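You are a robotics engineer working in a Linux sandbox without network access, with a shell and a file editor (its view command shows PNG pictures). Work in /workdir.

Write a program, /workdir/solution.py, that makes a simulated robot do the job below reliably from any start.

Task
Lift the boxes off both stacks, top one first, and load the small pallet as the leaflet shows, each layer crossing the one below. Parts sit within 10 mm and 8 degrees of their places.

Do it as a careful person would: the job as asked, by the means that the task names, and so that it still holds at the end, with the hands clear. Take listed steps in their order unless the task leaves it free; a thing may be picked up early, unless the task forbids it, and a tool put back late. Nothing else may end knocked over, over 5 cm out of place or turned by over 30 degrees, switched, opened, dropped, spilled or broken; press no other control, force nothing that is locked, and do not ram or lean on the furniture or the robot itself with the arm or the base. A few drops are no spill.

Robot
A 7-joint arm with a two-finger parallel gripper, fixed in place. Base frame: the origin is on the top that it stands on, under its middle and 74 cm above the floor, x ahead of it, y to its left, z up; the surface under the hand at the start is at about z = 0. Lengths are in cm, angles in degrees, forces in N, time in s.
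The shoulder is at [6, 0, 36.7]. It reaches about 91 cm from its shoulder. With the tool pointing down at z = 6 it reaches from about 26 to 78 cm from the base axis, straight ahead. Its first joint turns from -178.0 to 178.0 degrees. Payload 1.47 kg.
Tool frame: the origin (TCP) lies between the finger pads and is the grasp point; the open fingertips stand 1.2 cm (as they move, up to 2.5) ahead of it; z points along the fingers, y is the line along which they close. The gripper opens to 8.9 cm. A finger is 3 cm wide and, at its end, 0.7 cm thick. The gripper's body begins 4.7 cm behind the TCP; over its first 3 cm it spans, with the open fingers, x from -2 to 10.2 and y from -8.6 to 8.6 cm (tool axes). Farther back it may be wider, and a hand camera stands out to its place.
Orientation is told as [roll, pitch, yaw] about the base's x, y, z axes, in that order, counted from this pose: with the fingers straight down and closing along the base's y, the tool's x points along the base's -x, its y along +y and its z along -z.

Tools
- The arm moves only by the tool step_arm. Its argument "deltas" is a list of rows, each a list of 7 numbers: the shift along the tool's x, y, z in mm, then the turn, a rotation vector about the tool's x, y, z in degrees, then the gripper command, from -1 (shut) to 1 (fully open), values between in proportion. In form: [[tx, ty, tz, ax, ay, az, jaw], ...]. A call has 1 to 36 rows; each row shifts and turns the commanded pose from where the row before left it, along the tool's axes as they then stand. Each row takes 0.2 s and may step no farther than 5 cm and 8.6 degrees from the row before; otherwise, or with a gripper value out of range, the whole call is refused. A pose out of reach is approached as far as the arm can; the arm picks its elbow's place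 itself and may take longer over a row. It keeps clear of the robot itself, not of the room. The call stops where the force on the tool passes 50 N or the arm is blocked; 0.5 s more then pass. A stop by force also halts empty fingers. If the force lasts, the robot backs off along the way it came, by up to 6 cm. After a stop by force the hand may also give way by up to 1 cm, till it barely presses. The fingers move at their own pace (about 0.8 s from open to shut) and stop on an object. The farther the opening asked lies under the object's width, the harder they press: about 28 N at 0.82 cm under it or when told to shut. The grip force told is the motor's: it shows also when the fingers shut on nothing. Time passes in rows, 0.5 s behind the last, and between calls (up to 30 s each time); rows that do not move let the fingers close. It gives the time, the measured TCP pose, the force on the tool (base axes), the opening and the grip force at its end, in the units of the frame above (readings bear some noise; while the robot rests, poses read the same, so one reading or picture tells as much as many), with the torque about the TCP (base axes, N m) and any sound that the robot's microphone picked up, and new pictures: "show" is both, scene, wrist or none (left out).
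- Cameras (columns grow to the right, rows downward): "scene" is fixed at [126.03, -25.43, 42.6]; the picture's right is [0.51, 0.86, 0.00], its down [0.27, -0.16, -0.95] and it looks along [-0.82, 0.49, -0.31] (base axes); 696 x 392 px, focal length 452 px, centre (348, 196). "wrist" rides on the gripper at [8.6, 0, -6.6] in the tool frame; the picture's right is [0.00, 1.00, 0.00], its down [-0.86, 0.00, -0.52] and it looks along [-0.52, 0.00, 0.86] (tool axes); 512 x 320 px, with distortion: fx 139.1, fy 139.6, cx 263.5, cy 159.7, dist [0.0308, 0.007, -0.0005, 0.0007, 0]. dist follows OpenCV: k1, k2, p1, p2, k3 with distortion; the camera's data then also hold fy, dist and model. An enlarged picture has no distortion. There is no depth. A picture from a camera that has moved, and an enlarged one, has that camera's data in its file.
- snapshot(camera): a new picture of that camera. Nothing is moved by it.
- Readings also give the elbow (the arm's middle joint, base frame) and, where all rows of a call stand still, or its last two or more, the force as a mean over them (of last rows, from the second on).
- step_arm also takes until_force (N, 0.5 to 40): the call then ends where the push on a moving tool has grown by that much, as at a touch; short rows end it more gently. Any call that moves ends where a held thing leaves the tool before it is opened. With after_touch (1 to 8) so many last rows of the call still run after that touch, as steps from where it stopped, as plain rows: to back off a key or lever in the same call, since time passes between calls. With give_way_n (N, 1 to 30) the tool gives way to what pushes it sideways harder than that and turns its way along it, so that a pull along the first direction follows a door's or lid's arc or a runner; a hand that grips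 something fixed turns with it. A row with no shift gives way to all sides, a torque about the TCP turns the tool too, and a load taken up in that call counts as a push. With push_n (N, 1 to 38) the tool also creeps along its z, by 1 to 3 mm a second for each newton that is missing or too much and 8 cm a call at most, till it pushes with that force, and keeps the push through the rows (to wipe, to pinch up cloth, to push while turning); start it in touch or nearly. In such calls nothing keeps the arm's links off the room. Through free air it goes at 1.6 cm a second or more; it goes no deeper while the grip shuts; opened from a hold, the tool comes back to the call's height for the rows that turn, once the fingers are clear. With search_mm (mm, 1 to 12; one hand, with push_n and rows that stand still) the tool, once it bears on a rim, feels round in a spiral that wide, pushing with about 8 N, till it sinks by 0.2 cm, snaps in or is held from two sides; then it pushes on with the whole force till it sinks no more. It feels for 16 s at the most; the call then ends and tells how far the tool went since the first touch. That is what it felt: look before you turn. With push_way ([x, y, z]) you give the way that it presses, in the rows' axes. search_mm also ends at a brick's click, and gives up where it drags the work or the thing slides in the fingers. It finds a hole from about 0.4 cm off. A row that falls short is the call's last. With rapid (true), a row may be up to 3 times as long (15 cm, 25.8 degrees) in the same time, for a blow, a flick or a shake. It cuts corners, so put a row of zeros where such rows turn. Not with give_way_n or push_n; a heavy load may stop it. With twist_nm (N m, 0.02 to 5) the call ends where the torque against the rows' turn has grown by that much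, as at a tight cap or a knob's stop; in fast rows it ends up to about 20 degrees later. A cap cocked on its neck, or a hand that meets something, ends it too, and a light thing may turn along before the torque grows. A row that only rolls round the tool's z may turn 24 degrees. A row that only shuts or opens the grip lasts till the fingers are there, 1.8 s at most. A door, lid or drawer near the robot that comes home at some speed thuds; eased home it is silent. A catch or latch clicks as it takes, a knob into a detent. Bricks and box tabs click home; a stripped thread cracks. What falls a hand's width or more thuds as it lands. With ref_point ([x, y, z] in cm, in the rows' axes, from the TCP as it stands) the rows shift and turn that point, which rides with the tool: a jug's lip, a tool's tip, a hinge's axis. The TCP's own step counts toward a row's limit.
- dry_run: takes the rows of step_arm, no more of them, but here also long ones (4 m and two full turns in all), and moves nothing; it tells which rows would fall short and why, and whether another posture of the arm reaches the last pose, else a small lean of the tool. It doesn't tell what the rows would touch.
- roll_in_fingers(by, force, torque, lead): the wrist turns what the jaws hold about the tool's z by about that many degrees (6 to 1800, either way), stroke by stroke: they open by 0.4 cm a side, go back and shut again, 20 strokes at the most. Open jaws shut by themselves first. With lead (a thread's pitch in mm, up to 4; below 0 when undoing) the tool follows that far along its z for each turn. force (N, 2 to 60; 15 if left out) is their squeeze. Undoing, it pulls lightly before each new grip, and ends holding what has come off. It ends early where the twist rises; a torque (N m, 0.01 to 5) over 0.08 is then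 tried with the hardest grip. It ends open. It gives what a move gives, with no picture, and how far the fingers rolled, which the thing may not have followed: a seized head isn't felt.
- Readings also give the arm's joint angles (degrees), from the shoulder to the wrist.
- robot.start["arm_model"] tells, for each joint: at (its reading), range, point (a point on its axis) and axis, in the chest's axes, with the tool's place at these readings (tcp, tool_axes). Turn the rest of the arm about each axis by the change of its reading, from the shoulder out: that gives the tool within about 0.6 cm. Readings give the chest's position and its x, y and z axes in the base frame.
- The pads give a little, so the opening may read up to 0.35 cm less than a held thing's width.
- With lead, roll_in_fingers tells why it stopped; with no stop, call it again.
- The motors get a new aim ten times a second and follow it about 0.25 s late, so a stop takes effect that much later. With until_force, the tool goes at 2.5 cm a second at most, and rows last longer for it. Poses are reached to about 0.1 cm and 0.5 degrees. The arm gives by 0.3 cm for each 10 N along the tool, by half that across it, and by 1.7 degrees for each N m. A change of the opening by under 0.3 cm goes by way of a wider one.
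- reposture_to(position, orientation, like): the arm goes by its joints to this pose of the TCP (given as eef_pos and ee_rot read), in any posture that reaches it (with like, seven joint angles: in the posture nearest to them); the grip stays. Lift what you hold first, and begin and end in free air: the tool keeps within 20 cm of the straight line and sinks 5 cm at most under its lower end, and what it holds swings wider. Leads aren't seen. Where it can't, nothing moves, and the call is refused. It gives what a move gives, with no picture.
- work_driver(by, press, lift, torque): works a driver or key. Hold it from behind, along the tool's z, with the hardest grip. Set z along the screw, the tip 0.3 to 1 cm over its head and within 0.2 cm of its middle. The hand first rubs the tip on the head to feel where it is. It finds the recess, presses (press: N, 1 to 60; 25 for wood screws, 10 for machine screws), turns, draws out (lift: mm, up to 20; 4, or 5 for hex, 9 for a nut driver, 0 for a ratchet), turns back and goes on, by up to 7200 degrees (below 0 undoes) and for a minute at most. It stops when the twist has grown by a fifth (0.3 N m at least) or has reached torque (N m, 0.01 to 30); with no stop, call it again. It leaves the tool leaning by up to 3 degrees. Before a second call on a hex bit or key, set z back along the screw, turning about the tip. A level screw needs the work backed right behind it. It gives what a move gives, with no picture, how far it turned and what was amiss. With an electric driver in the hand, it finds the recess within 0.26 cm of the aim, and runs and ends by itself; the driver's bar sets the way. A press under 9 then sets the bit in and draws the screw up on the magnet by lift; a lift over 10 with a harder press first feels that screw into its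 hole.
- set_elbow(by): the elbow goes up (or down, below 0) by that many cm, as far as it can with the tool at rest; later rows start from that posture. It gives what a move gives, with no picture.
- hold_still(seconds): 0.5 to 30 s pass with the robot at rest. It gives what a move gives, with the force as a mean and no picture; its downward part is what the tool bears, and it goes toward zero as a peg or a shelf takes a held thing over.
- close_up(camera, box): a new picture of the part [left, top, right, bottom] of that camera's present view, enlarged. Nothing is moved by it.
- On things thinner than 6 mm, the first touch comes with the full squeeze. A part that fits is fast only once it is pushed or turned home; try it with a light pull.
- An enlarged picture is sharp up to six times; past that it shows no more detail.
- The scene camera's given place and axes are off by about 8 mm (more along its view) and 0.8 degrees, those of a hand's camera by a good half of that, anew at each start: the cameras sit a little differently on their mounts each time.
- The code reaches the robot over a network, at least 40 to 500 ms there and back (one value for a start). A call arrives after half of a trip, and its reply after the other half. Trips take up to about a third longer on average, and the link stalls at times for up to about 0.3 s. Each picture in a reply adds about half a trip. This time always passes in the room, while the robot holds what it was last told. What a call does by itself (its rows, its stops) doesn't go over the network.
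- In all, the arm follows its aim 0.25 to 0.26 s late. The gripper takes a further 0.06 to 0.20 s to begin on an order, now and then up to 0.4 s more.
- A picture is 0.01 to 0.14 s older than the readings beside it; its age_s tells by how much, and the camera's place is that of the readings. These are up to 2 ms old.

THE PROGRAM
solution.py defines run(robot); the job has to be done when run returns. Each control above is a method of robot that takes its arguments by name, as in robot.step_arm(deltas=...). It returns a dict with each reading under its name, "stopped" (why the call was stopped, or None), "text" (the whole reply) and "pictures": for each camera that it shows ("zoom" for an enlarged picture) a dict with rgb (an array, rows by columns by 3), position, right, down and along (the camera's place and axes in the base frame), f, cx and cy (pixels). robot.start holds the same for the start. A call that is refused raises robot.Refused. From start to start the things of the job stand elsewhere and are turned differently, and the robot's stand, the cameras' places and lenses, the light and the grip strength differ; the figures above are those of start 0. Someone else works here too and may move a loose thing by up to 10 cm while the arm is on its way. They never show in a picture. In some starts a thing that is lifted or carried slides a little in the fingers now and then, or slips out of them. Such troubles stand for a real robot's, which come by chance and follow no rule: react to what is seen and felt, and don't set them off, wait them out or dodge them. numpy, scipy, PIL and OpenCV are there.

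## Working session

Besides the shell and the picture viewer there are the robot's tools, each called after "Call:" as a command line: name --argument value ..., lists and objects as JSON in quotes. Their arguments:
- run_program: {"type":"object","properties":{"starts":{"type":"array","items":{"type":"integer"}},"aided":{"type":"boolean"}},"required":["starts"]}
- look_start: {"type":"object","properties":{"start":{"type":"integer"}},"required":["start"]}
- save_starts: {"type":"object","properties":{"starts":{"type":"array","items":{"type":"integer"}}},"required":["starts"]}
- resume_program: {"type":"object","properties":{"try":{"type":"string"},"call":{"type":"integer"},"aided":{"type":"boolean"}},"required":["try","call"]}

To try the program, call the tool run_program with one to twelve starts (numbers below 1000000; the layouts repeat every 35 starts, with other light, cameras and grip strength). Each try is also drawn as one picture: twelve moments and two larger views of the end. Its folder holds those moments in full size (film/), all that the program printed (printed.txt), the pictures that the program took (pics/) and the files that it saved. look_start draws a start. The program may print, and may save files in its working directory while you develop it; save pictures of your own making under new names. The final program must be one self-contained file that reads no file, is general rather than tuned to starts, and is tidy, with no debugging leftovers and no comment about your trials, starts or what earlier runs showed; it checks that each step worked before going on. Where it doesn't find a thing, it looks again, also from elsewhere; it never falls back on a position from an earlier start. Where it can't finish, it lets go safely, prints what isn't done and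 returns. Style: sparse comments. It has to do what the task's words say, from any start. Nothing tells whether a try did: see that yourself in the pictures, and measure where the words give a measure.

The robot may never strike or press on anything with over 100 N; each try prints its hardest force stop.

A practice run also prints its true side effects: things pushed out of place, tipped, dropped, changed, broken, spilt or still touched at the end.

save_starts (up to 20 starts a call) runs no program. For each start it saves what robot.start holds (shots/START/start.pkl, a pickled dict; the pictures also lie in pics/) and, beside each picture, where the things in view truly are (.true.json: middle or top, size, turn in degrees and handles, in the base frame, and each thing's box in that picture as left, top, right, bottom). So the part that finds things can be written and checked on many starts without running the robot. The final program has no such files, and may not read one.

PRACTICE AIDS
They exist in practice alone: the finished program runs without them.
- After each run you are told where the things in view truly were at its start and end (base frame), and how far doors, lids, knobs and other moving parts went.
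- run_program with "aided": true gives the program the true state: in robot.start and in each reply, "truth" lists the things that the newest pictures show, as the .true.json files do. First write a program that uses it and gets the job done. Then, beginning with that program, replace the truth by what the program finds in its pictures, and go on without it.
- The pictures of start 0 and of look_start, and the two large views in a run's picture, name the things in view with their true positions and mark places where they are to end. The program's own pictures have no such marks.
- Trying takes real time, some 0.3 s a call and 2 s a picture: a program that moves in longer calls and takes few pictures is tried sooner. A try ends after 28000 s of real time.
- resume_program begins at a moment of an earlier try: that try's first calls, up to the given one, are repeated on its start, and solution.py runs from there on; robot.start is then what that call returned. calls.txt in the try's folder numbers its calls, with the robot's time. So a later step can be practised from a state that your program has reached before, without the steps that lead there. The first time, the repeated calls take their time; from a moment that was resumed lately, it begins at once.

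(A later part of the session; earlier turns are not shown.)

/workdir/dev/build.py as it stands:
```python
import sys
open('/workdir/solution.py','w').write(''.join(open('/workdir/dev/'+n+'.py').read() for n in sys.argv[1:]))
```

```bash
cd /workdir; ls dev; wc -l dev/p*.py; cat dev/b.sh; cat dev/p6_job.py
```

```text
b.sh
bak
base0.py
base1.py
build.py
camu.py
ed.py
g.sh
kin0.py
layouts.pkl
layouts.py
mkset.py
mm.sh
mock.py
p1_geo.py
p2_arm.py
p3_view.py
p4_eye.py
p5_plan.py
p6_job.py
rep.py
rep2.py
sheet.py
short.py
st.py
survey_prog.py
t_151.py
t_151b.py
t_6.py
t_cal.py
t_cart.py
t_conf.py
t_face.py
t_free.py
t_hand.py
t_hand2.py
t_hand3.py
t_hand4.py
t_hand5.py
t_hunt.py
t_hunt2.py
t_map.py
t_pal.py
t_plan.py
t_slide.py
t_sup.py
t_tint.py
t_vis.py
t_wide.py
truthroom.py
x_cart.py
x_cart_run.py
x_common.py
x_dev.py
x_drag.py
x_drop.py
x_layouts.py
x_wide.py
x_wide_run.py
  316 dev/p1_geo.py
  140 dev/p2_arm.py
  295 dev/p3_view.py
  226 dev/p4_eye.py
  264 dev/p5_plan.py
  291 dev/p6_job.py
 1532 total
#!/bin/sh
python3 /workdir/dev/build.py p1_geo p2_arm p3_view p4_eye p5_plan p6_job "$@" && python3 -c "import ast;ast.parse(open('/workdir/solution.py').read())"


# ---------------------------------------------------------------- the job

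class Job:
    def __init__(self, robot):
        self.room = Room()
        self.arm = Arm(robot, self.room)
        self.eye = Eye(self.arm, self.room)
        self.undone = list(ORDER)

    @property
    def pallet(self):
        return self.room.of_kind('pallet')[0]

    def work(self):
        self.eye.survey()
        source = self.load_wide()
        self.undone.remove('wide')
        self.eye.uncover(source)
        for kind in LAYERS:
            self.load_layer(kind)
            self.undone.remove(kind)

    def begin(self, plans):
        """Takes the hand to the start of the best plan that it can get to."""
        for plan, posture in plans:
            if self.arm.travel(posture):
                return plan
        raise Trouble('the arm has no way to get at a box')

    def let_go(self):
        """Sets down what the hand may hold, draws it back and opens it."""
        arm = self.arm
        if arm.holds(4.8):
            arm.move(shift(z=3 - arm.aim[2, 3]) @ arm.aim, step=0.5, until_force=3)
            arm.grip(RELEASE)
        arm.move(arm.aim @ shift(z=-6), step=1.5, until_force=15)
        arm.grip(OPEN)

    def load_wide(self):
        """Gives the place that the wide box came from."""
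        box, place = self.room.of_kind('wide')[0], self.pallet.pose @ shift(z=4.05)
        source = box.centre
        for attempt in range(9):
            try:
                if box.top > 12:
                    self.carry_wide(box, place)
                else:
                    self.push(plan_centring(self.arm, self.room, box, place))
            except Trouble:
                self.let_go()
            self.eye.recover(box)
            if misfit(box, place) < 1 + attempt / 7:
                return source
            source = box.centre if box.top > 12 else source
        raise Trouble('the wide box does not lie at its place')

    def carry_wide(self, box, place):
        arm = self.arm
        move = self.begin(plan_wide(arm, self.room, box, place))
        arm.go(move.before)
        arm.settle(move.before)
        face = self.eye.face('wide', move.source @ move.FACE, FLANK)
        if face is None or steps_needed(face, move.source @ move.FACE, 1, 5) > 1:
            raise Trouble('the wide box is not where it was')
        arm.go(move.take, step=1, until_force=8)
        arm.grip(0)
        arm.go(shift(z=1.5) @ move.take, step=0.5)
        arm.go(raised(move.take, 25), step=2.5)
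        self.feel_wide(move)
        arm.go(shift(z=12) @ move.land, step=2.5)
        box.pose = move.place
        self.feel_wide(move)
        arm.go(shift(z=2.5) @ move.land, step=2.5)
        arm.move(shift(z=-2) @ move.land, step=0.3, until_force=1.5)
        arm.grip(5.6)
        openings = list(np.linspace(5.6, OPEN, 9)[1:])
        arm.play([move.opened(arm.aim, opening, 5.6) for opening in openings], openings)
        *arc, out = move.lowering(arm.aim)
        arm.move(*arc, step=0.7, until_force=6)
        arm.go(out, step=0.6)
        arm.go(raised(out, 22))

    def feel_wide(self, move):
        """Finds out how the wide box sits in the fingers."""
        if not self.arm.holds(5):
            raise Trouble('the wide box is not in the hand')
        expected = self.arm.pose @ inv(move.hold) @ move.FACE
        face = self.eye.face('wide', expected, FLANK)
        if face is not None and steps_needed(face, expected, 1.2, 4) > 1:
            move.hold = move.FACE @ inv(face) @ self.arm.pose

    def push(self, plans):
        arm = self.arm
        arm.jaw, above, start, end = self.begin(plans)
        arm.go(above, above, step=2)
        arm.go(start, step=1, until_force=5)
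        arm.settle(start)
        arm.go(end, end, step=0.4, until_force=12)
        arm.go(shift(z=4) @ between(end, start, 0.5), step=1)

    def load_layer(self, kind):
        boxes, places = self.room.of_kind(kind), slots(self.pallet, kind)
        tries = dict.fromkeys(boxes, 0)
        for _ in range(24):
            self.draw_in()
            tasks = self.tasks(tries, places)
            if not tasks:
                self.inspect(boxes)
                tasks = self.tasks(tries, places)
                if not tasks:
                    return
            box, plans = self.choose(tasks)
            if not plans:
                self.free(tasks)
                continue
            tries[box] += min(misfit(box, slot) for slot in places) < 4
            if not self.bring(box, plans):
                self.inspect([other for other in boxes if other is not box and self.pallet.distance(other.centre * (1, 1, 0)) < 3])
        raise Trouble(f'the {kind} boxes do not sit at their places')

    def choose(self, tasks):
        """The first carton that can go to a place, or else one that can be set down to be gripped anew."""
        for (box, places), direct in [(task, direct) for direct in (True, False) for task in tasks]:
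            if direct and not box.tumbled:
                plans = plan_carton(self.arm, self.room, box, places)
            else:
                plans = plan_setting_down(self.arm, self.room, box)
            if plans:
                return box, plans
        return None, []

    def bring(self, box, plans):
        grip, place = self.begin(plans)
        try:
            (self.turn_carton if box.tumbled else self.carry_carton)(box, grip, place)
            return True
        except Trouble:
            if self.arm.jaw == 0 and np.linalg.norm((self.arm.pose[:3, 3] - box.centre)[:2]) > 9:
                box.pose = shift(*self.arm.pose[:2, 3], box.centre[2]) @ turn('z', yaw_of(box.pose))
            self.let_go()
            self.eye.recover(box)
            return False

    def set_aside(self, box):
        """Moves a carton whose turn is yet to come to the open table. Tells whether there was a way."""
        plans = [] if self.room.covered(box) else plan_setting_down(self.arm, self.room, box)
        if plans:
            self.bring(box, plans)
        return bool(plans)

    def drag(self, box):
        """Draws a carton to a better spot by its top. Tells whether there was a way."""
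        arm, plans = self.arm, plan_dragging(self.arm, self.room, box)
        if not plans:
            return False
        arm.jaw, above, start, end = self.begin(plans)
        if arm.move(above, above, step=2) and not arm.move(shift(z=-1) @ start, step=0.3, until_force=2):
            arm.move(end @ inv(start) @ arm.aim, step=0.3, push_n=3 + 1.5 * WEIGHTS[box.kind],
                     push_way=(-start[2, :3]).tolist())
            box.pose = end @ inv(start) @ box.pose
        arm.move(shift(z=4) @ arm.aim, step=1)
        self.eye.recover(box)
        return True

    def draw_in(self):
        """A carton that lies far out on the table is brought nearer, before the load grows into the arm's way."""
        for box in self.room.things:
            for _ in range(3):
                far = box.kind in LAYERS and box.top < 6 and radius(box.centre) > FAR and not self.room.covered(box)
                if not (far and (self.drag(box) or self.set_aside(box))):
                    break

    def free(self, tasks):
        """Drags a carton that the hand can't take, or else clears away one that stands close to it."""
        if any(self.drag(box) for box, _ in tasks):
            return
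        for box, _ in tasks:
            for other in sorted(self.room.after(box), key=lambda other: other.distance(box.centre)):
                if other.distance(box.centre) < 14 and self.set_aside(other):
                    return
        raise Trouble('the hand has no way to get at a box')

    def tasks(self, tries, places):
        """The cartons that have yet to be moved, the most urgent first, each with the places open to it."""
        loose, free, crooked = list(tries), [], []
        for place in places:
            box = min(tries, key=lambda box: misfit(box, place))
            if misfit(box, place) > 6:
                free.append(place)
                continue
            loose.remove(box)
            if misfit(box, place) > 1 + 0.25 * tries[box]:
                crooked.append((box, [place]))
        loose.sort(key=lambda box: min(np.linalg.norm((box.centre - self.pallet.centre)[:2]), 90 - radius(box.centre)))
        tasks = crooked + [(box, free) for box in loose]
        return sorted(tasks, key=lambda task: (self.room.covered(task[0]), tilt_of(task[0].pose) < 5))

    def inspect(self, boxes):
        views = self.eye.look_down(np.append(self.pallet.centre[:2], boxes[0].top), 22) if boxes else []
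        for box in boxes:
            if not (views and self.eye.confirm(box, views)):
                self.eye.recover(box)

    def carry_carton(self, box, grip, place):
        arm, planned = self.arm, box.pose
        self.hover(box, grip)
        trusted, self.eye.just_found = self.eye.just_found is box, None
        if not (self.eye.confirm(box, [self.eye.look()]) or trusted):
            raise Trouble('the carton is not where it was')
        if steps_needed(planned, box.pose, 0.8, 4) > 1:
            return
        height = self.pick(box, grip, place)
        hold = self.feel_carton(box, grip.held(arm.opening), anywhere=True)
        outward, source = (place - self.pallet.pose)[:2, 3], box.pose
        for goal, margin in ((place, 0.45), (place, 1.5), (source, 0)):
            arm.go(raised(goal, height) @ hold)
            box.pose = goal
            hold = self.feel_carton(box, hold)
            if self.lay(goal @ hold, shift(*(margin * outward / np.linalg.norm(outward)))):
                break
            arm.go(raised(arm.aim, height + hold[2, 3]), step=1.5)
        if goal is source or not self.eye.confirm(box, [self.eye.look()]):
            raise Trouble('the carton did not get to its place')

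    def turn_carton(self, box, grip, place):
        arm = self.arm
        self.hover(box, grip)
        height = self.pick(box, grip, place)
        put = place @ grip.held(arm.opening)
        arm.go(shift(z=height - place[2, 3]) @ put, step=2)
        box.pose = place
        arm.move(shift(z=-2) @ put, step=0.5, until_force=2.5)
        arm.grip(RELEASE)
        arm.go(arm.aim @ shift(z=-8), step=1.5)
        self.eye.recover(box)

    def hover(self, box, grip):
        self.arm.jaw = OPEN if tilt_of(box.pose) > 1 else grip.opening
        self.arm.go(box.pose @ grip.take @ shift(z=-8.5))

    def pick(self, box, grip, place):
        """Grips the carton and lifts it. Gives the height at which its middle is to pass."""
        arm, take, height = self.arm, box.pose @ grip.take, carry_height(self.room, box, box.pose, place) + 2
        arm.go(take @ shift(z=-6))
        if not arm.move(take, step=1.2, until_force=8):
            box.balked.append(grip.slant)
            raise Trouble('the hand met something on its way to a carton')
        arm.settle(take)
        arm.grip(0)
        if not arm.holds(grip.breadth):
            raise Trouble('the fingers did not get the carton')
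        arm.go(box.pose @ grip.lifted, step=0.8)
        arm.go(arm.at_height(take, take[2, 3] + height - box.centre[2]), step=2.5)
        return height

    def feel_carton(self, box, hold, anywhere=False):
        """Finds out how the carton sits in the fingers."""
        if not self.arm.holds(5.6):
            raise Trouble('the carton is not in the hand')
        expected = self.arm.pose @ inv(hold)
        top = self.eye.face(box.kind, expected, LID, anywhere)
        return hold if top is None or steps_needed(top, expected, 0.35, 2.5) < 1 else inv(top) @ self.arm.pose

    def lay(self, put, outside):
        """Comes down a little outside the place, slides in, and lets go once the carton is borne there."""
        arm, low = self.arm, shift(z=0.8) @ put
        arm.go(raised(outside @ low, arm.aim[2, 3]))
        if not arm.move(outside @ low, step=1, until_force=5):
            if arm.aim[2, 3] > low[2, 3] + 2.5:
                return False
            low = raised(low, arm.aim[2, 3] + 0.6)
        if not arm.move(low, step=0.5, until_force=12):
            return False
        arm.settle(low)
        if arm.move(shift(z=-3) @ arm.aim, step=0.25, until_force=2.5):
            return False
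        arm.grip(RELEASE)
        arm.go(put @ shift(z=-8), step=2)
        return True


def run(robot):
    job = Job(robot)
    try:
        job.work()
    except (Trouble, robot.Refused) as trouble:
        job.let_go()
        print(f"Stopped: {trouble}. Not done: loading the {', '.join(job.undone)} boxes.")
    job.arm.move(job.arm.at_height(job.arm.aim, 36), until_force=15)
```

```bash
cd /workdir; cat dev/p1_geo.py dev/p2_arm.py
```

```text
"""Loads the small pallet as its leaflet shows: the wide box, then three crossed pinwheels.

Lengths are in cm, angles in degrees, poses are 4 x 4 matrices in the base frame.
"""
import contextlib
import functools
import itertools

import cv2
import numpy as np
from scipy import ndimage, optimize
from scipy.spatial.transform import Rotation

CARTON = (13.0, 5.6, 4.8)
SIZES = {'pallet': (20.0, 20.0, 3.1), 'leaflet': (42.0, 30.5, 0.4), 'wide': (19.0, 19.0, 5.0),
         'brown': CARTON, 'white': CARTON, 'green': CARTON}
LID, FLANK = (12.7, 5.5, 4.7), (18.7, 4.8, 5.0)   # a carton's top and the wide box's side, less their round edges
WEIGHTS = {'brown': 3.6, 'white': 2.3, 'green': 1.0}
LAYERS = {'brown': -1, 'white': 1, 'green': -1}   # from the bottom up, with the way that each pinwheel turns
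ORDER = ['wide', *LAYERS]
GAP = 0.5                                         # between the cartons of a layer
OPEN, RELEASE = 8.9, 8.0                          # openings: the widest, and the one that lets a carton go
FAR = 79                                          # from the shoulder; beyond it the arm has to lie low
SHOULDER = np.array([6.0, 0.0, 36.7])
DOWN = np.diag([-1.0, 1.0, -1.0, 1.0])


class Trouble(Exception):
    """A step did not work out."""


# ---------------------------------------------------------------- geometry

def shift(x=0.0, y=0.0, z=0.0):
    pose = np.eye(4)
    pose[:3, 3] = x, y, z
    return pose


def turn(axis, angle):
    i, j = {'x': (1, 2), 'y': (2, 0), 'z': (0, 1)}[axis]
    c, s = np.cos(np.radians(angle)), np.sin(np.radians(angle))
    pose = np.eye(4)
    pose[[i, i, j, j], [i, j, i, j]] = c, -s, s, c
    return pose


def nudge(six):
    """Poses from shifts and rotation vectors."""
    pose = np.tile(np.eye(4), (*six.shape[:-1], 1, 1))
    pose[..., :3, 3], pose[..., :3, :3] = six[..., :3], Rotation.from_rotvec(six[..., 3:], degrees=True).as_matrix()
    return pose


inv = np.linalg.inv
# The turns that bring each side of a box up: top, bottom, flanks, ends.
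SIDES = np.array([turn('x', angle) for angle in (0, 180, 90, -90)] + [turn('y', angle) for angle in (90, -90)])


def apply(pose, points):
    return points @ np.swapaxes(pose[..., :3, :3], -1, -2) + pose[..., None, :3, 3]


def yaw_of(pose):
    return np.degrees(np.arctan2(pose[1, 0], pose[0, 0]))


def tilt_of(pose):
    return np.degrees(np.arccos(np.clip(pose[2, 2], -1, 1)))


def bearing(point):
    return np.degrees(np.arctan2(point[1] - SHOULDER[1], point[0] - SHOULDER[0]))


def wrap(angle, period=360):
    return (angle + period / 2) % period - period / 2


def either_way(*values):
    return [0] + [sign * value for value in values for sign in (1, -1)]


def radius(points):
    return np.linalg.norm((points - SHOULDER)[..., :2], axis=-1)


def raised(pose, height):
    """The pose, lifted to that height if it lies lower."""
    return shift(z=max(0.0, height - pose[2, 3])) @ pose


def difference(a, b):
    """Shift (base axes) and rotation vector (axes of a) from poses a to poses b."""
    spin = Rotation.from_matrix(np.swapaxes(a[..., :3, :3], -1, -2) @ b[..., :3, :3])
    return b[..., :3, 3] - a[..., :3, 3], spin.as_rotvec(degrees=True)


def steps_needed(a, b, step, swing):
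    way, spin = difference(a, b)
    return max(np.linalg.norm(way, axis=-1).max() / step, np.linalg.norm(spin, axis=-1).max() / swing)


def between(a, b, share):
    way, spin = difference(a, b)
    pose = a.copy()
    pose[..., :3, 3] += way * share
    pose[..., :3, :3] = a[..., :3, :3] @ Rotation.from_rotvec(spin * share, degrees=True).as_matrix()
    return pose


def line(*stops, count=5):
    return np.array([between(a, b, share) for a, b in zip(stops, stops[1:]) for share in np.linspace(0, 1, count)])


def plane(xs, ys, height):
    x, y = np.meshgrid(xs, ys)
    return np.stack([x, y, np.full(x.shape, float(height))], -1)


GROUND = plane(np.arange(-130, 130), np.arange(-130, 130), 0)


class Block:
    def __init__(self, kind, pose, size=None, end_seen=0):
        self.kind, self.pose, self.end_seen = kind, pose, end_seen
        self.half = np.array(SIZES[kind] if size is None else size) / 2
        self.balked = []   # the slants at which the hand met something on its way to this box

    @property
    def centre(self):
        return self.pose[:3, 3]

    @property
    def top(self):
        return self.centre[2] + np.abs(self.pose[2, :3]) @ self.half

    @property
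    def tumbled(self):
        return tilt_of(self.pose) > 35

    def distance(self, points):
        out = np.abs((points - self.centre) @ self.pose[:3, :3]) - self.half
        return np.linalg.norm(np.maximum(out, 0), axis=-1) + np.minimum(out.max(-1), 0)

    def hides(self, eye, points):
        """Which of the points have this block between them and the eye."""
        start = (eye - self.centre) @ self.pose[:3, :3]
        rays = (points - eye) @ self.pose[:3, :3] + 1e-9
        a, b = (-self.half - start) / rays, (self.half - start) / rays
        return np.maximum(np.minimum(a, b).max(-1), 0) < np.minimum(np.maximum(a, b).min(-1), 0.99)

    def skin(self, counts=(5, 3, 2)):
        grid = itertools.product(*(np.linspace(-1, 1, n) for n in counts))
        return np.array(list(grid)) * self.half


# ---------------------------------------------------------------- the robot's shape

STAND = [Block('plate', shift(0.2, 3.8, 5), (29.4, 35.2, 10)),
         Block('post', shift(-10, 16, 50), (8, 8, 100))]
TRUNK = Block('trunk', shift(6, 0, 27), (13, 13, 34))


def tip_ahead(opening):
    """How far the fingertips stand ahead of the TCP; they swing on 5.5 cm links."""
    return np.sqrt(5.5 ** 2 - (opening / 2 - 0.9) ** 2) - 3.0


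def hand_spheres(opening):
    """Rows of x, y, z and radius in the tool frame."""
    h, t, shut = opening / 2, tip_ahead(opening), OPEN - opening
    finger = [(1.15, h + .33, t - .33, .33), (1.15, h + .33, t - 1.8, .33), (1.15, h + .33, t - 3.3, .33),
              (.55, h + .65, t - 1.4, .62), (.55, h + .65, t - 2.9, .62), (.7, h + .7, t - 4.3, .8),
              (.4, h + 2.5, t - 6.1, 1.0), (.2, 7.85 - .36 * shut, -6.5 + .42 * shut, .8)]
    fingers = [(sx * x, sy * y, z, r) for x, y, z, r in finger for sx in (-1, 1) for sy in (-1, 1)]
    body = [(0, y, -6.6, 2.2) for y in (-4.2, 0, 4.2)] + [(x, y, -10.3, 2.9) for x in (-1.1, 1.1) for y in (-3, 3)]
    camera = [(9.2, 0, -7.6, 2.4), (6, 0, -10.5, 1.5)]
    wrist = [(0, -4.6, -14.8, 2.8), (0, 0, -15, 4.8), (0, 0, -19, 5.2), (0, 0, -23, 5), (0, 0, -27, 5)]
    ridge = [(-4, y, -9.6, 1.2) for y in (-2, 0, 2)]
    return np.array(fingers + body + camera + ridge + wrist)


PADS, BEHIND_PADS, HOUSING = slice(24), slice(24, None), slice(32, None)   # parts of those rows
CAMERA = np.array([[8.6, 0, -6.6]])


class Room:
    """What the arm has to keep clear of: the things of the job, and all that stays where it is."""

    def __init__(self):
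        self.things, self.fixtures = [], list(STAND)
        self.table = Block('table', np.eye(4), (400, 400, 400))
        self.bare = np.zeros(GROUND.shape[:2], bool)   # where its top has been seen

    def of_kind(self, kind):
        return [thing for thing in self.things if thing.kind == kind]

    def blocks(self, *but):
        return self.fixtures + [thing for thing in self.things if thing not in but]

    def after(self, box):
        """The boxes of later layers."""
        return [thing for thing in self.things if thing.kind in ORDER[ORDER.index(box.kind) + 1:]]

    def beneath(self, box):
        return [thing for thing in self.after(box) if box.distance(np.append(thing.centre[:2], box.centre[2])) < 0]

    def covered(self, thing):
        above = apply(thing.pose, thing.skin((5, 3, 1)) * (0.8, 0.7, 0) + (0, 0, thing.half[2] + 1.5))
        return not thing.tumbled and (self.distance(above, [thing]) < 0).any()

    def open_places(self, box):
        """A few places where the table has room for this carton and for the hand, the roomiest first."""
        spots = GROUND[ndimage.distance_transform_edt(ndimage.binary_dilation(self.bare)) > 8] + (0, 0, 2.4)
        spots = spots[(np.abs(radius(spots) - 54) < 18) & (self.table.distance(spots) < -10)]
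        below, above = (np.min([block.distance(spots + (0, 0, z)) for block in self.blocks(box)], 0) for z in (0, 18))
        merit = np.minimum(below, 14) + np.minimum(above, 24) / 2 - box.distance(spots) / 25 - np.abs(radius(spots) - 54) / 8
        spots, places = spots[np.argsort(-merit)][below[np.argsort(-merit)] > 8.5], []
        while len(spots) and len(places) < 6:
            places.append(shift(*spots[0]) @ turn('z', bearing(spots[0])))
            spots = spots[np.linalg.norm(spots - spots[0], axis=1) > 8]
        return places

    def skyline(self):
        return max([10.0] + [thing.top for thing in self.things])

    def distance(self, points, but=()):
        gap = points[..., 2].copy()
        for block in self.blocks(*but):
            near = np.linalg.norm(points - block.centre, axis=-1) < np.linalg.norm(block.half) + 12
            gap[near] = np.minimum(gap[near], block.distance(points[near]))
        return gap

    def clearance(self, poses, spheres, but=()):
        """The least gap for each pose of the spheres."""
        points = apply(poses, spheres[..., :3])
        return (np.minimum(self.distance(points, but), TRUNK.distance(points)) - spheres[..., 3]).min(-1)


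class Kinematics:
    """The arm's model; every method works on many postures at once."""
    REACH, WRIST_OFFSET, WRIST_BEHIND = 64.88, 7.6, 24.7

    def __init__(self, start):
        model, chest = start['arm_model'], np.array([0, 0, SHOULDER[2]])
        self.at, self.limits = np.array(model['at']), np.array(model['range'])
        self.points = np.array(model['point']) + chest
        self.axes = np.array(model['axis']) / np.linalg.norm(model['axis'], axis=1)[:, None]
        self.tool = shift(*(model['tcp'] + chest))
        self.tool[:3, :3] = Rotation.from_matrix(np.transpose(model['tool_axes'])).as_matrix()

    def forward(self, q):
        chain, points, axes = np.tile(np.eye(4), (len(q), 1, 1)), [], []
        for point, axis, angle in zip(self.points, self.axes, np.radians(q - self.at).T):
            points.append(chain[:, :3, :3] @ point + chain[:, :3, 3])
            axes.append(chain[:, :3, :3] @ axis)
            k, angle = np.cross(np.eye(3), axis), angle[:, None, None]
            chain[:, :3, :3] = chain[:, :3, :3] @ (np.eye(3) + np.sin(angle) * k + (1 - np.cos(angle)) * k @ k)
            chain[:, :3, 3] = points[-1] - chain[:, :3, :3] @ point
        return chain @ self.tool, np.stack(points, 1), np.stack(axes, 1)

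    def approach(self, q, goal, rounds, like=None):
        """Least-motion steps toward the goal, as the arm itself takes them. Gives postures and misses."""
        for _ in range(rounds):
            tool, points, axes = self.forward(q)
            way, spin = difference(tool, goal)
            error = np.hstack([way / 30, np.radians(np.einsum('nij,nj->ni', tool[:, :3, :3], spin))])
            cols = np.concatenate([np.cross(axes, tool[:, None, :3, 3] - points) / 30, axes], 2)
            rows = cols.transpose(0, 2, 1)
            drift = np.zeros_like(q) if like is None else 0.2 * np.radians(like - q)
            wanted = error[..., None] - rows @ drift[..., None]
            step = np.degrees(drift + (cols @ np.linalg.solve(rows @ cols + 3e-4 * np.eye(6), wanted))[..., 0])
            q = q + step / np.maximum(1, np.abs(step).max(1, keepdims=True) / 20)
            q = np.clip(q, self.limits[:, 0], self.limits[:, 1])
        return q, 30 * np.linalg.norm(error, axis=1)

    def solve(self, goals, seeds):
        q, _ = self.approach(seeds, goals, 30, like=seeds)
        return self.approach(q, goals, 12)

    def follow(self, q, stops):
        """Postures along straight moves through stops (candidates x stops x 4 x 4), and the worst miss."""
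        trail, worst, here = [q], np.zeros(len(q)), self.forward(q)[0]
        for stop in np.swapaxes(stops, 0, 1):
            count = int(steps_needed(here, stop, 3, 8)) + 1
            for i in range(count):
                q, miss = self.approach(q, between(here, stop, (i + 1) / count), 4)
                trail.append(q)
                worst = np.maximum(worst, miss)
            here = stop
        return np.stack(trail, 1), worst

    def spare_reach(self, goals):
        """By how much the outstretched arm would overshoot these poses."""
        local = apply(inv(goals), SHOULDER[None])[..., 0, :]
        across = np.hypot(local[..., 0], local[..., 1]) - self.WRIST_OFFSET
        return self.REACH - np.hypot(across, local[..., 2] + self.WRIST_BEHIND)

    def ease(self, trail, room, spheres=None, but=()):
        """The least room, in cm, that the links have along each trail; 5 degrees from a stop count as 1."""
        q = trail.reshape(-1, 7)
        tool, points, axes = self.forward(q)
        elbow, wrist = points[:, 3], points[:, 4]
        upper = np.stack([SHOULDER + (elbow - SHOULDER) * s for s in (0.35, 0.7, 1)], 1)
        fore = np.stack([wrist - axes[:, 4] * back for back in (0, 7, 14, 21, 28)], 1)
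        bulge = fore[:, :3] - 4.5 * axes[:, None, 5]
        hand = hand_spheres(OPEN)[HOUSING][:9]
        hand_points = apply(tool, hand[:, :3])
        to_links = np.linalg.norm(hand_points[:, :, None] - np.hstack([upper, fore[:, 1:]])[:, None], axis=-1)
        gaps = [room.distance(upper).min(1) - 7, room.distance(fore).min(1) - 4.8, room.distance(bulge).min(1) - 4,
                TRUNK.distance(fore[:, :3]).min(1) - 5, (to_links.min(2) - hand[:, 3]).min(1) - 5.5,
                np.minimum(q - self.limits[:, 0], self.limits[:, 1] - q).min(1) / 5 - 1]
        if spheres is not None:
            gaps.append(room.clearance(tool, spheres, but))
        return np.min(gaps, axis=0).reshape(trail.shape[:2]).min(1)


# ---------------------------------------------------------------- moving

class Arm:
    def __init__(self, robot, room):
        self.robot, self.room = robot, room
        self.model = Kinematics(robot.start)
        self.reading = robot.start
        self.aim, self.jaw = self.pose, OPEN

    @property
    def pose(self):
        pose = shift(*self.reading['eef_pos'])
        pose[:3, :3] = Rotation.from_euler('xyz', self.reading['ee_rot'], degrees=True).as_matrix()
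        return pose @ DOWN

    @property
    def joints(self):
        return np.array([self.reading['joint angles']], float)

    @property
    def opening(self):
        return self.reading['opening']

    def rows(self, poses, jaws):
        rows = []
        for here, there, jaw in zip([self.aim] + poses, poses, jaws):
            way, spin = difference(here, there)
            rows.append([float(v) for v in (*(10 * way @ here[:3, :3]), *spin, 2 * jaw / OPEN - 1)])
        return rows

    def play(self, poses, jaws=None, **options):
        """One row for each pose. Tells whether all of them ran."""
        jaws = [self.jaw] * len(poses) if jaws is None else jaws
        for i in range(0, len(poses), 36):
            part, openings = poses[i:i + 36], jaws[i:i + 36]
            self.reading = self.robot.step_arm(deltas=self.rows(part, openings), **options)
            self.aim, self.jaw = part[-1], openings[-1]
            if self.reading['stopped'] or steps_needed(self.pose, self.aim, 1, 3) > 1:
                self.aim = self.pose
                return False
        return True

    def spaced(self, stops, step):
        """Poses through the stops, at most a step apart, that start and end gently."""
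        stops = [self.aim, *stops]
        marks = np.cumsum([0] + [steps_needed(a, b, step, min(7, 3 * step)) + 1e-6 for a, b in zip(stops, stops[1:])])
        poses = []
        for a, b, begin, end in zip(stops, stops[1:], marks, marks[1:]):
            ticks = [begin]
            while ticks[-1] < end:
                ticks.append(ticks[-1] + min(1, 0.35 + 0.5 * min(ticks[-1], marks[-1] - ticks[-1])))
            poses += [between(a, b, (tick - begin) / (ticks[-1] - begin)) for tick in ticks[1:]]
        return poses

    def move(self, *stops, step=3.5, **options):
        return self.play(self.spaced(stops, step), **options)

    def go(self, *stops, **options):
        if not self.move(*stops, **options):
            raise Trouble(f"a move ended short ({self.reading['stopped'] or 'out of reach'})")

    def settle(self, goal):
        """Takes out what is left between the goal and the measured pose."""
        if 1 < steps_needed(self.pose, goal, 0.12, 0.5) < 6:
            self.play([goal @ inv(self.pose) @ self.aim] * 2)

    def grip(self, opening):
        self.play([self.aim], [opening])

    def holds(self, width):
        return self.jaw == 0 and width - 0.6 < self.opening < width + 2.2

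    def at_height(self, pose, height):
        """The pose lifted to that height, and drawn in or out as far as the arm's reach asks."""
        pose, outward = raised(pose, height), turn('z', bearing(pose[:3, 3]))[:3, 0]
        for _ in range(15):
            spare = self.model.spare_reach(pose)
            pose = shift(*(outward * (int(spare > 44) - int(spare < 1)))) @ pose
        return pose

    def seeds(self, goal, sideways=False):
        """First guesses of the posture, elbow up."""
        heading = bearing(apply(goal, np.array([[0, 0, -self.model.WRIST_BEHIND]]))[0])
        wrists = itertools.product((-100, 0, 100), (-90, 90)) if sideways else [(0, wrap(heading - yaw_of(goal)))]
        return np.array([[heading - j3 / 2, 15, j3, 105, j5, 70, j7] for j5, j7 in wrists for j3 in (0, -50, 50)])

    def options(self, routes, sideways=False):
        """Ways for the arm to follow the routes: which route each is for, and its trail of postures."""
        seeds = [self.seeds(route[0], sideways) for route in routes]
        which = np.repeat(np.arange(len(routes)), len(seeds[0]))
        routes = np.array(routes)[which]
        q, miss = self.model.solve(routes[:, 0], np.vstack(seeds))
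        fits = miss < 0.1
        if not fits.any():
            return which[:0], np.zeros((0, 1, 7))
        trail, miss = self.model.follow(q[fits], routes[fits])
        return which[fits][miss < 0.15], trail[miss < 0.15]

    def way_is_clear(self, spheres, *postures):
        """Out of a tight spot, and into one, the gaps may be as small as they are there."""
        trail = np.vstack([np.linspace(a, b, 25) for a, b in zip(postures, postures[1:])])
        gaps = self.model.ease(trail[:, None], self.room, spheres)
        gone = np.cumsum(np.abs(np.diff(trail, axis=0, prepend=trail[:1])).max(1))
        allowed = np.minimum(gaps[0] + gone / 20, gaps[-1] + (gone[-1] - gone) / 20) - 0.5
        return (gaps > np.minimum(1, allowed)).all()

    def swing(self, q, depth=2):
        """Goes by the joints to that posture, in stages if the way is bowed. Tells whether the arm got there."""
        poses = self.model.forward(np.linspace(self.joints[0], q, 9))[0]
        goal, way = poses[-1], poses[:, :3, 3]
        bow = way - np.linspace(way[0], way[-1], 9)
        if depth == 0 or (bow[:, 2].min() > -4 and np.linalg.norm(bow, axis=1).max() < 18):
            angles = Rotation.from_matrix((goal @ DOWN)[:3, :3]).as_euler('xyz', degrees=True)
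            with contextlib.suppress(self.robot.Refused):
                self.reading = self.robot.reposture_to(position=way[-1].tolist(), orientation=angles.tolist(),
                                                       like=q.tolist())
                self.aim = self.pose if self.reading['stopped'] else goal
                if self.reading['stopped']:
                    raise Trouble(f"a change of posture ended short ({self.reading['stopped']})")
                return True
        return depth > 0 and self.swing((self.joints[0] + q) / 2, depth - 1) and self.swing(q, depth - 1)

    def travel(self, q):
        """Takes the empty hand over everything to that posture. Tells whether there was a clear way."""
        goal, hand = self.model.forward(q[None])[0][0], hand_spheres(OPEN)
        for lift, detour, extra in itertools.product((True, False), (False, True), (4, 10, 18, 26)):
            height, here = self.room.skyline() + extra, self.joints[0]
            if lift:
                here = self.model.approach(self.joints, self.at_height(self.aim, height)[None], 15)[0][0]
            there = self.model.approach(q[None], self.at_height(goal, height)[None], 15)[0][0]
            aloft = (here + there) / 2 * (1, 0, 0, 0, 0, 0, 1) + (0, -5, 0, 85, 0, 60, 0)
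            stages = [aloft, there] if detour else [there]
            if (self.way_is_clear(hand[BEHIND_PADS], self.joints[0], here, *stages, q)
                    and self.way_is_clear(hand + (0, 0, 0, 2.5), here, *stages)):
                if lift and self.aim[2, 3] < height - 0.5:
                    self.go(self.at_height(self.aim, height))
                return all(map(self.swing, stages)) and (steps_needed(self.aim, goal, 0.3, 1) < 1 or self.move(goal))
        return False
```

```bash
cd /workdir; cat dev/p3_view.py
```

```text
# ---------------------------------------------------------------- pictures

# Logarithms of red and of blue over green, and how far they spread.
TINTS = {'table': (-0.30, 0.19, 0.085), 'pallet': (0.07, -0.17, 0.11), 'wide': (0.07, -0.31, 0.11),
         'leaflet': (0.0, -0.05, 0.11), 'brown': (0.23, -0.40, 0.13), 'white': (0.0, -0.03, 0.11),
         'green': (-0.57, -0.35, 0.22)}
ANY = np.eye(6)   # the ways in which a thing may be off
FLAT, HELD = ANY[[0, 1, 5]], ANY[[0, 2, 4, 1]]


def tint_of(colours):
    logs = np.log(colours + 4)
    return logs[..., ::2] - logs[..., 1:2]


def mean_of_seen(values, unseen):
    return (np.nansum(values, 0) + 0.01 * unseen) / (np.isfinite(values).sum(0) + 0.01)


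def rim(block, spacing=1.0):
    """Points along the edges of the upper face: their outward normals, their tangents and the side they are on.

    Where an end face is turned to the camera, its two flanks stand in for the faint edge above it.
    """
    def along(half):
        return np.linspace(0.6 - half, half - 0.6, int(2 * half / spacing) + 1)

    a, b, c = block.half
    boards = [(x, 1.6) for x in np.linspace(-8.4, 8.4, 5)] if block.kind == 'pallet' else [(0, a)]
    rows = []
    for (middle, half), sign in itertools.product(boards, (-1, 1)):
        rows += [(middle + x, sign * b, c, 0, sign, 0, 1, 0, 0, sign + 2) for x in along(half)]
        if sign == block.end_seen:
            rows += [(sign * a, y * b, z, 0, y, 0, 0, 0, 1, sign + 1) for z in along(c)[1:] for y in (-1, 1)]
        else:
            rows += [(middle + sign * half, y, c, sign, 0, 0, 0, 1, 0, sign + 1) for y in along(b)]
    return np.split(np.array(rows), (3, 6, 9), axis=1)


def frame_of(block):
    """Points along all twelve edges, each with the normals of the two faces that meet there."""
    rows = []
    for (along, first, second), a, b in itertools.product([np.roll(np.eye(3), i, 0) for i in range(3)], (-1, 1), (-1, 1)):
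        shares = np.linspace(-1, 1, 2 * int(along @ block.half / 1.2) + 3)[1::2]
        rows += [((share * along + a * first + b * second) * block.half, a * first, b * second) for share in shares]
    return np.swapaxes(rows, 0, 1)


def contrast(a, b):
    return np.linalg.norm(a - b, axis=-1) / (np.linalg.norm(a, axis=-1) + 20)


class Camera:
    """What is learnt about the hand's camera: how it sits on its mount, and its colour cast."""

    def __init__(self):
        self.mount, self.cast = np.eye(4), np.zeros(2)

    def balance(self, image):
        """Takes the cast from the blue table top."""
        tints = tint_of(image[image[..., 2] > 50])
        blue = tints[tints[:, 1] - tints[:, 0] > 0.28]
        if len(blue) > 2000:
            self.cast = np.median(blue, 0) - TINTS['table'][:2]

    def likeness(self, colours, kind):
        """Near white, colours may be washed out."""
        *tint, spread = TINTS[kind]
        seen, glare = tint_of(colours) - self.cast, np.clip(colours.max(-1, keepdims=True) / 40 - 4.4, 0, 1)
        off = np.min([np.linalg.norm(seen * (1 + boost * glare) - tint, axis=-1) for boost in (0, 0.4, 0.9)], 0) / spread
        lit = np.clip(colours[..., 1] / (40 if kind in ('white', 'leaflet') else 15) - 1, 0, 1)
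        return lit / (1 + off ** 4 / 4)


class View:
    """A picture of the hand's camera. What the hand hides, or what lies outside, is not a number."""

    def __init__(self, picture, camera, tool, opening):
        self.camera, self.f = camera, picture['f']
        self.image = cv2.GaussianBlur(np.asarray(picture['rgb'], np.float32), (0, 0), 0.6)
        self.middle = np.array([picture['cx'], picture['cy']])
        self.nominal = shift(*picture['position'])
        self.nominal[:3, :3] = np.transpose([picture[axis] for axis in ('right', 'down', 'along')])
        rays = plane(*(np.arange(n) - c for n, c in zip(self.image.shape[1::-1], self.middle)), self.f)
        hand = [(shift(0, 0, -9), (4.6, 14, 9))]
        for side in (-1, 1) if opening > 7.5 else ():
            hand += [(shift(0, side * (opening / 2 + 0.7), tip_ahead(opening) - 2.5), (3.4, 1.8, 5.6)),
                     (shift(0, side * (opening / 2 + 2.6), -4.6), (3, 4.4, 5))]
        for pose, size in hand:
            self.image[Block('hand', inv(self.pose) @ tool @ pose, size).hides(np.zeros(3), rays)] = np.nan

    @property
    def pose(self):
        return self.nominal @ self.camera.mount

    def pixels(self, points):
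        local = (points - self.pose[:3, 3]) @ self.pose[:3, :3]
        return self.f * local[..., :2] / np.maximum(local[..., 2:], 1e-3) + self.middle

    def colours(self, points):
        pixels = np.clip(self.pixels(points), -9, 9999).astype(np.float32)
        return cv2.remap(self.image, pixels, None, cv2.INTER_LINEAR, borderValue=(np.nan,) * 3)

    def hidden(self, points, blocks):
        return np.any([block.hides(self.pose[:3, 3], points) for block in [TRUNK, *blocks]], 0)

    def likeness(self, points, kind, blocks):
        return np.where(self.hidden(points, blocks), np.nan, self.camera.likeness(self.colours(points), kind))

    def blueness(self, points, blocks):
        """Only the table is blue, and it stays so in the shade."""
        return np.where(self.hidden(points, blocks), np.nan, tint_of(self.colours(points))[..., 1] - self.camera.cast[1])

    def rim(self, block, poses, spacing):
        """The wide box is plain all over: of a side that is turned to the camera, the lower edge shows best."""
        points, normals, tangents, _ = rim(block, spacing)
        if block.kind == 'wide' and block.half[0] == block.half[1]:
            shown = ((apply(inv(poses), self.pose[None, :3, 3]) - points) * normals).sum(-1, keepdims=True) > 0
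            points = points - shown * block.half * (0, 0, 2)
        return points, normals, tangents

    def marks(self, block, poses, margin, spacing=1.0):
        """For each pose and each point of the rim: is the right colour inside and another outside?"""
        points, normals, _ = self.rim(block, poses, spacing)
        inner, outer = (self.colours(apply(poses, points + way * margin * normals)) for way in (-1, 1))
        return self.camera.likeness(inner, block.kind) * np.minimum(contrast(inner, outer) / 0.16, 1)

    def novelty(self, points, kind, room):
        """Colour counts for less where a known thing of much the same colour lies behind it."""
        beyond = 5 * points - 4 * self.pose[:3, 3]
        alike = [block for block in room if np.linalg.norm(np.subtract(TINTS.get(block.kind, 9), TINTS[kind])) < 0.2]
        return 1 - 0.45 * self.hidden(beyond, alike)

    def outline(self, block, poses, margin, others):
        """How well the block's outline shows at each of the poses."""
        points, first, second = frame_of(block)
        rays = apply(inv(poses), self.pose[None, :3, 3]) - points
        deep, inner, outer = (apply(poses, points + out * (first + second)) for out in (-1.2, -margin, margin))
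        marks = self.camera.likeness(np.array([self.colours(deep), self.colours(inner)]), block.kind).mean(0)
        marks *= np.minimum(contrast(self.colours(inner), self.colours(outer)) / 0.25, 1) * self.novelty(inner, block.kind, others)
        marks[np.isnan(marks) | (margin < 0.4 and self.hidden(outer, others))] = 0.5
        return np.average(marks, 1, ((rays * first).sum(-1) * (rays * second).sum(-1) < 0) + 1e-9)

    def printing(self, box, others):
        """What speaks for a carton lying this way up: plain lids, and sides with letters and a band at the foot."""
        merit = 0
        for side in SIDES:
            face = Block(box.kind, box.pose @ inv(side), np.abs(side[:3, :3]) @ box.half * 2)
            points = apply(face.pose, plane(*(np.arange(0.2 - half, half, 0.2) for half in face.half[:2]), face.half[2]))
            ray = self.pose[:3, 3] - points.mean((0, 1))
            colours = np.where(self.hidden(points, others)[..., None], np.nan, self.colours(points))
            weight = np.clip(ray @ face.pose[:3, 2] / np.linalg.norm(ray) - 0.25, 0, 0.4) * np.isfinite(colours).mean()
            if weight < 0.05:
                continue
            foreign = contrast(np.nanmedian(colours, (0, 1)), colours)
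            grain = np.nanmean(contrast(colours[5:-5, 5:-7], colours[5:-5, 7:-5]))
            heights = (points - box.centre) @ box.pose[:3, 2]
            foot, head = (np.nanmean(np.append(foreign[np.abs(heights - z) < 0.25], 0)) for z in (-1.75, 1.75))
            merit += weight * (np.tanh(grain / 0.03 - 1.5) * (1 - 2 * abs(side[2, 2])) + np.tanh((foot - head) / 0.15))
        return merit

    def edges(self, block, reach, others):
        """Where the rim is seen: its points, their pixels, and the weighted directions across it."""
        points, normals, tangents = self.rim(block, block.pose, 0.5)
        steps = np.arange(-reach - 0.3, reach + 0.31, 0.04)
        across = apply(block.pose, points[:, None] + steps[:, None] * normals[:, None])
        colours = self.colours(across)
        seen = np.isfinite(colours[..., 0]).cumprod(1).sum(1)
        usable = (seen > len(steps) / 2 + 3) & ~self.hidden(across[:, 0], others)
        colours = np.nan_to_num(np.take_along_axis(colours, np.minimum(np.arange(len(steps)), seen[:, None] - 1)[..., None], 1))
        own = colours[:, :5].mean(1, keepdims=True)
        slope = np.linalg.norm(ndimage.gaussian_filter1d(colours, 1.5, axis=1, order=1, mode='nearest'), axis=-1)
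        slope /= np.linalg.norm(own, axis=-1) + 20
        foreign = np.linalg.norm(colours - own, axis=-1) / (np.linalg.norm(colours, axis=-1) + 20)
        passed = np.pad(np.maximum.accumulate(foreign, 1), ((0, 0), (5, 0)))[:, :-5]
        peaks = (slope == ndimage.maximum_filter1d(slope, 5, axis=1)) & (np.abs(steps) < reach)
        best = np.arange(len(points)), (peaks * np.sqrt(slope) * np.exp(-passed / 0.15 - (steps / reach) ** 2 / 2)).argmax(1)
        weights = usable * peaks[best] * np.minimum(slope[best] / 0.012, 1) * self.camera.likeness(own[:, 0], block.kind)
        along = self.pixels(apply(block.pose, points + 0.1 * tangents)) - self.pixels(apply(block.pose, points))
        along /= np.linalg.norm(along, axis=1, keepdims=True) + 1e-9
        keep = weights > 0.1
        return points[keep], self.pixels(across[best])[keep], (along[:, ::-1] * (1, -1) * weights[:, None])[keep]


def match(block, poses, views, margin, spacing=1.0):
    """How well the block's upper face shows at each of the poses."""
    marks = mean_of_seen([view.marks(block, poses, margin, spacing) for view in views], 0.3)
    by_side = np.array([marks[:, rim(block, spacing)[3][:, 0] == side].mean(1) for side in range(4)])
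    return (2 * marks.mean(1) + by_side.mean(0) + by_side.min(0)) / 4


def support(block, views, others):
    """The share of its rim that shows where it should; what no view can see counts half."""
    points = apply(block.pose, rim(block)[0])
    marks = np.array([np.where(view.hidden(points, others), np.nan, view.marks(block, block.pose[None], 0.3)[0])
                      for view in views])
    return mean_of_seen(marks, 0.5).mean()


def adjust(blocks, seen, ways=FLAT, camera=None):
    """Moves the blocks, and the camera on its mount if one is given, till their rims lie on the edges seen."""
    poses, mount = [block.pose for block in blocks], camera and camera.mount

    def misses(change):
        for block, pose, own in zip(blocks, poses, change.reshape(-1, len(ways))):
            block.pose = pose @ nudge(own @ ways)
        if camera:
            camera.mount = mount @ nudge(change[-6:])
        return np.concatenate([((view.pixels(apply(block.pose, points)) - pixels) * square).sum(1)
                               for view, block, points, pixels, square in seen] + [0.3 * change])

    pixels_per_cm = np.mean([view.f / np.linalg.norm(view.pose[:3, 3] - block.centre) for view, block, *_ in seen])
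    start = np.zeros(len(ways) * len(blocks) + 6 * bool(camera))
    misses(optimize.least_squares(misses, start, loss='cauchy', f_scale=max(0.1 * pixels_per_cm, 0.5), max_nfev=25).x)


def refine(block, views, others, ways):
    for reach in (0.5, 0.35, 0.3):
        adjust([block], [(view, block, *view.edges(block, reach, others)) for view in views], ways)
    return support(block, views, others)


def locate(block, views, others, spans=(1.5, 1.5, 8), ways=FLAT):
    """Looks for the block about its pose and moves it there. Tells how well it shows."""
    tries = np.array(list(itertools.product(*(np.linspace(-span, span, 11) for span in spans))))
    scores = match(block, block.pose @ nudge(tries @ ways[:3]), views, 0.3, block.half[1] / 4)
    near = (np.abs(tries - tries[scores.argmax()]) <= 0.5 * np.array(spans)).all(1)
    block.pose = block.pose @ nudge(np.average(tries, 0, near * np.exp((scores - scores.max()) / 0.02)) @ ways[:3])
    return refine(block, views, others, ways)


def best_of(fits):
    return max(fits, key=lambda fit: fit[0])


def scan(shape, views, others, allowed):
    """Things like the shape, at its height and slant but anywhere on the table, each with how well it shows."""
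    step = 1.5 if shape.kind == 'leaflet' else 0.5
    face = apply(shape.pose, shape.half[None] * (0, 0, 1))[0]
    grid = plane(np.arange(-45, 100, step), np.arange(-90, 90, step), face[2])
    share = mean_of_seen([view.likeness(grid, shape.kind, others) for view in views], 0.3)
    share = ndimage.uniform_filter(share, int(1.3 * shape.half[1] / step))
    spots, share = grid[allowed(grid)], share[allowed(grid)]
    spots = spots[share > np.clip(share.max(initial=0) - 0.3, 0.4, 0.55)]
    if not len(spots):
        return []
    poses, upright = nudge(np.pad(spots, ((0, 0), (0, 3)))), shift(*-face) @ shape.pose
    turns = [turn('z', yaw) @ upright for yaw in range(0, 360 if tilt_of(upright) > 1 else 180, 4)]
    scores = np.array([match(shape, poses @ turned, views, 0.9 * step, shape.half[1] / 2.5) for turned in turns])
    best, found = scores.max(0), []
    while best.max() > 0.45 and len(found) < 6:
        i = best.argmax()
        block = Block(shape.kind, poses[i] @ turns[scores[:, i].argmax()], 2 * shape.half)
        best[block.distance(spots) < 0.1 + 2 * step] = 0
        ways = np.array([np.kron(np.eye(2), upright[:3, :3].T) @ way for way in FLAT])
        found.append((locate(block, views, others, (2 * step, 2 * step, 4), ways), block))
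    return sorted(found, key=lambda entry: -entry[0])


def hunt(box, views, room, point, span):
    """Looks about the point for a box that may lie any way up. Gives how well it shows, and its likeliest pose."""
    def merit(poses, margin):
        gap = room.distance(apply(poses, frame_of(box)[0]), [box]).min(1)
        sunk = np.maximum(0, 2 - room.distance(apply(poses, box.skin((3, 1, 1)) * (0.6, 0, 0)), [box]).min(1))
        slant = np.sqrt(np.abs(1 - np.square(poses[:, 2, :3]).max(1)))
        return (np.mean([view.outline(box, poses, margin, others) for view in views], 0)
                - 0.04 * np.minimum(np.abs(gap), 3) - 0.1 * sunk - 0.3 * np.minimum(slant, 0.15))

    def climb(poses, margin):
        for spread in np.repeat((1, 0.6, 0.3), 3):
            steps = random.normal(size=(40, 6)) * (0.5, 0.5, 0.5, 8, 4, 4) * margin * spread
            steps[0] = 0
            tries = np.array(poses)[:, None] @ nudge(steps)
            merits = merit(tries.reshape(-1, 4, 4), margin).reshape(len(poses), -1)
            poses = tries[np.arange(len(poses)), merits.argmax(1)]
        return sorted(zip(merits.max(1), poses), key=lambda fit: -fit[0])

    random, others, steps = np.random.default_rng(len(views)), room.blocks(box), np.arange(-span, span + 1)
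    grid = np.array([plane(point[0] + steps, point[1] + steps, z) for z in np.arange(2.5, room.skyline() + 8)])
    share = mean_of_seen([[view.likeness(layer, box.kind, others) * view.novelty(layer, box.kind, others) for layer in grid]
                          for view in views], 0.3)
    share = ndimage.uniform_filter(share, 3) * (room.distance(grid, [box]) > 1.6) * (room.table.distance(grid) < 0)
    if share.max() < 0.35:
        return 0, box
    count, chance = 500 * span + 5000, share.ravel() ** 8
    spots = random.choice(grid.reshape(-1, 3), count, p=chance / chance.sum())
    leans = random.normal(size=(count, 6)) * (0.3, 0.3, 0.3, 25, 20, 0) * random.integers(2, size=(count, 1))
    poses = nudge(np.hstack([spots, np.outer(random.uniform(0, 360, count), (0, 0, 1))])) @ nudge(leans) @ random.choice(SIDES, count)
    fits = climb(poses[np.argsort(-merit(poses, 1.1))[:60]], 1.0)
    fits = climb([pose @ turn('x', roll) for _, pose in fits[:6] for roll in range(0, 90, 15)], 0.5)
    fits = climb([pose @ turn('x', roll) for _, pose in fits[:3] for roll in (0, 90)], 0.3)
    return max(((score, Block(box.kind, pose @ side)) for score, pose in fits for side in SIDES[:2]),
               key=lambda fit: fit[0] + 0.02 * fit[1].pose[2, 2] + 0.2 * np.mean([view.printing(fit[1], others) for view in views]))
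```

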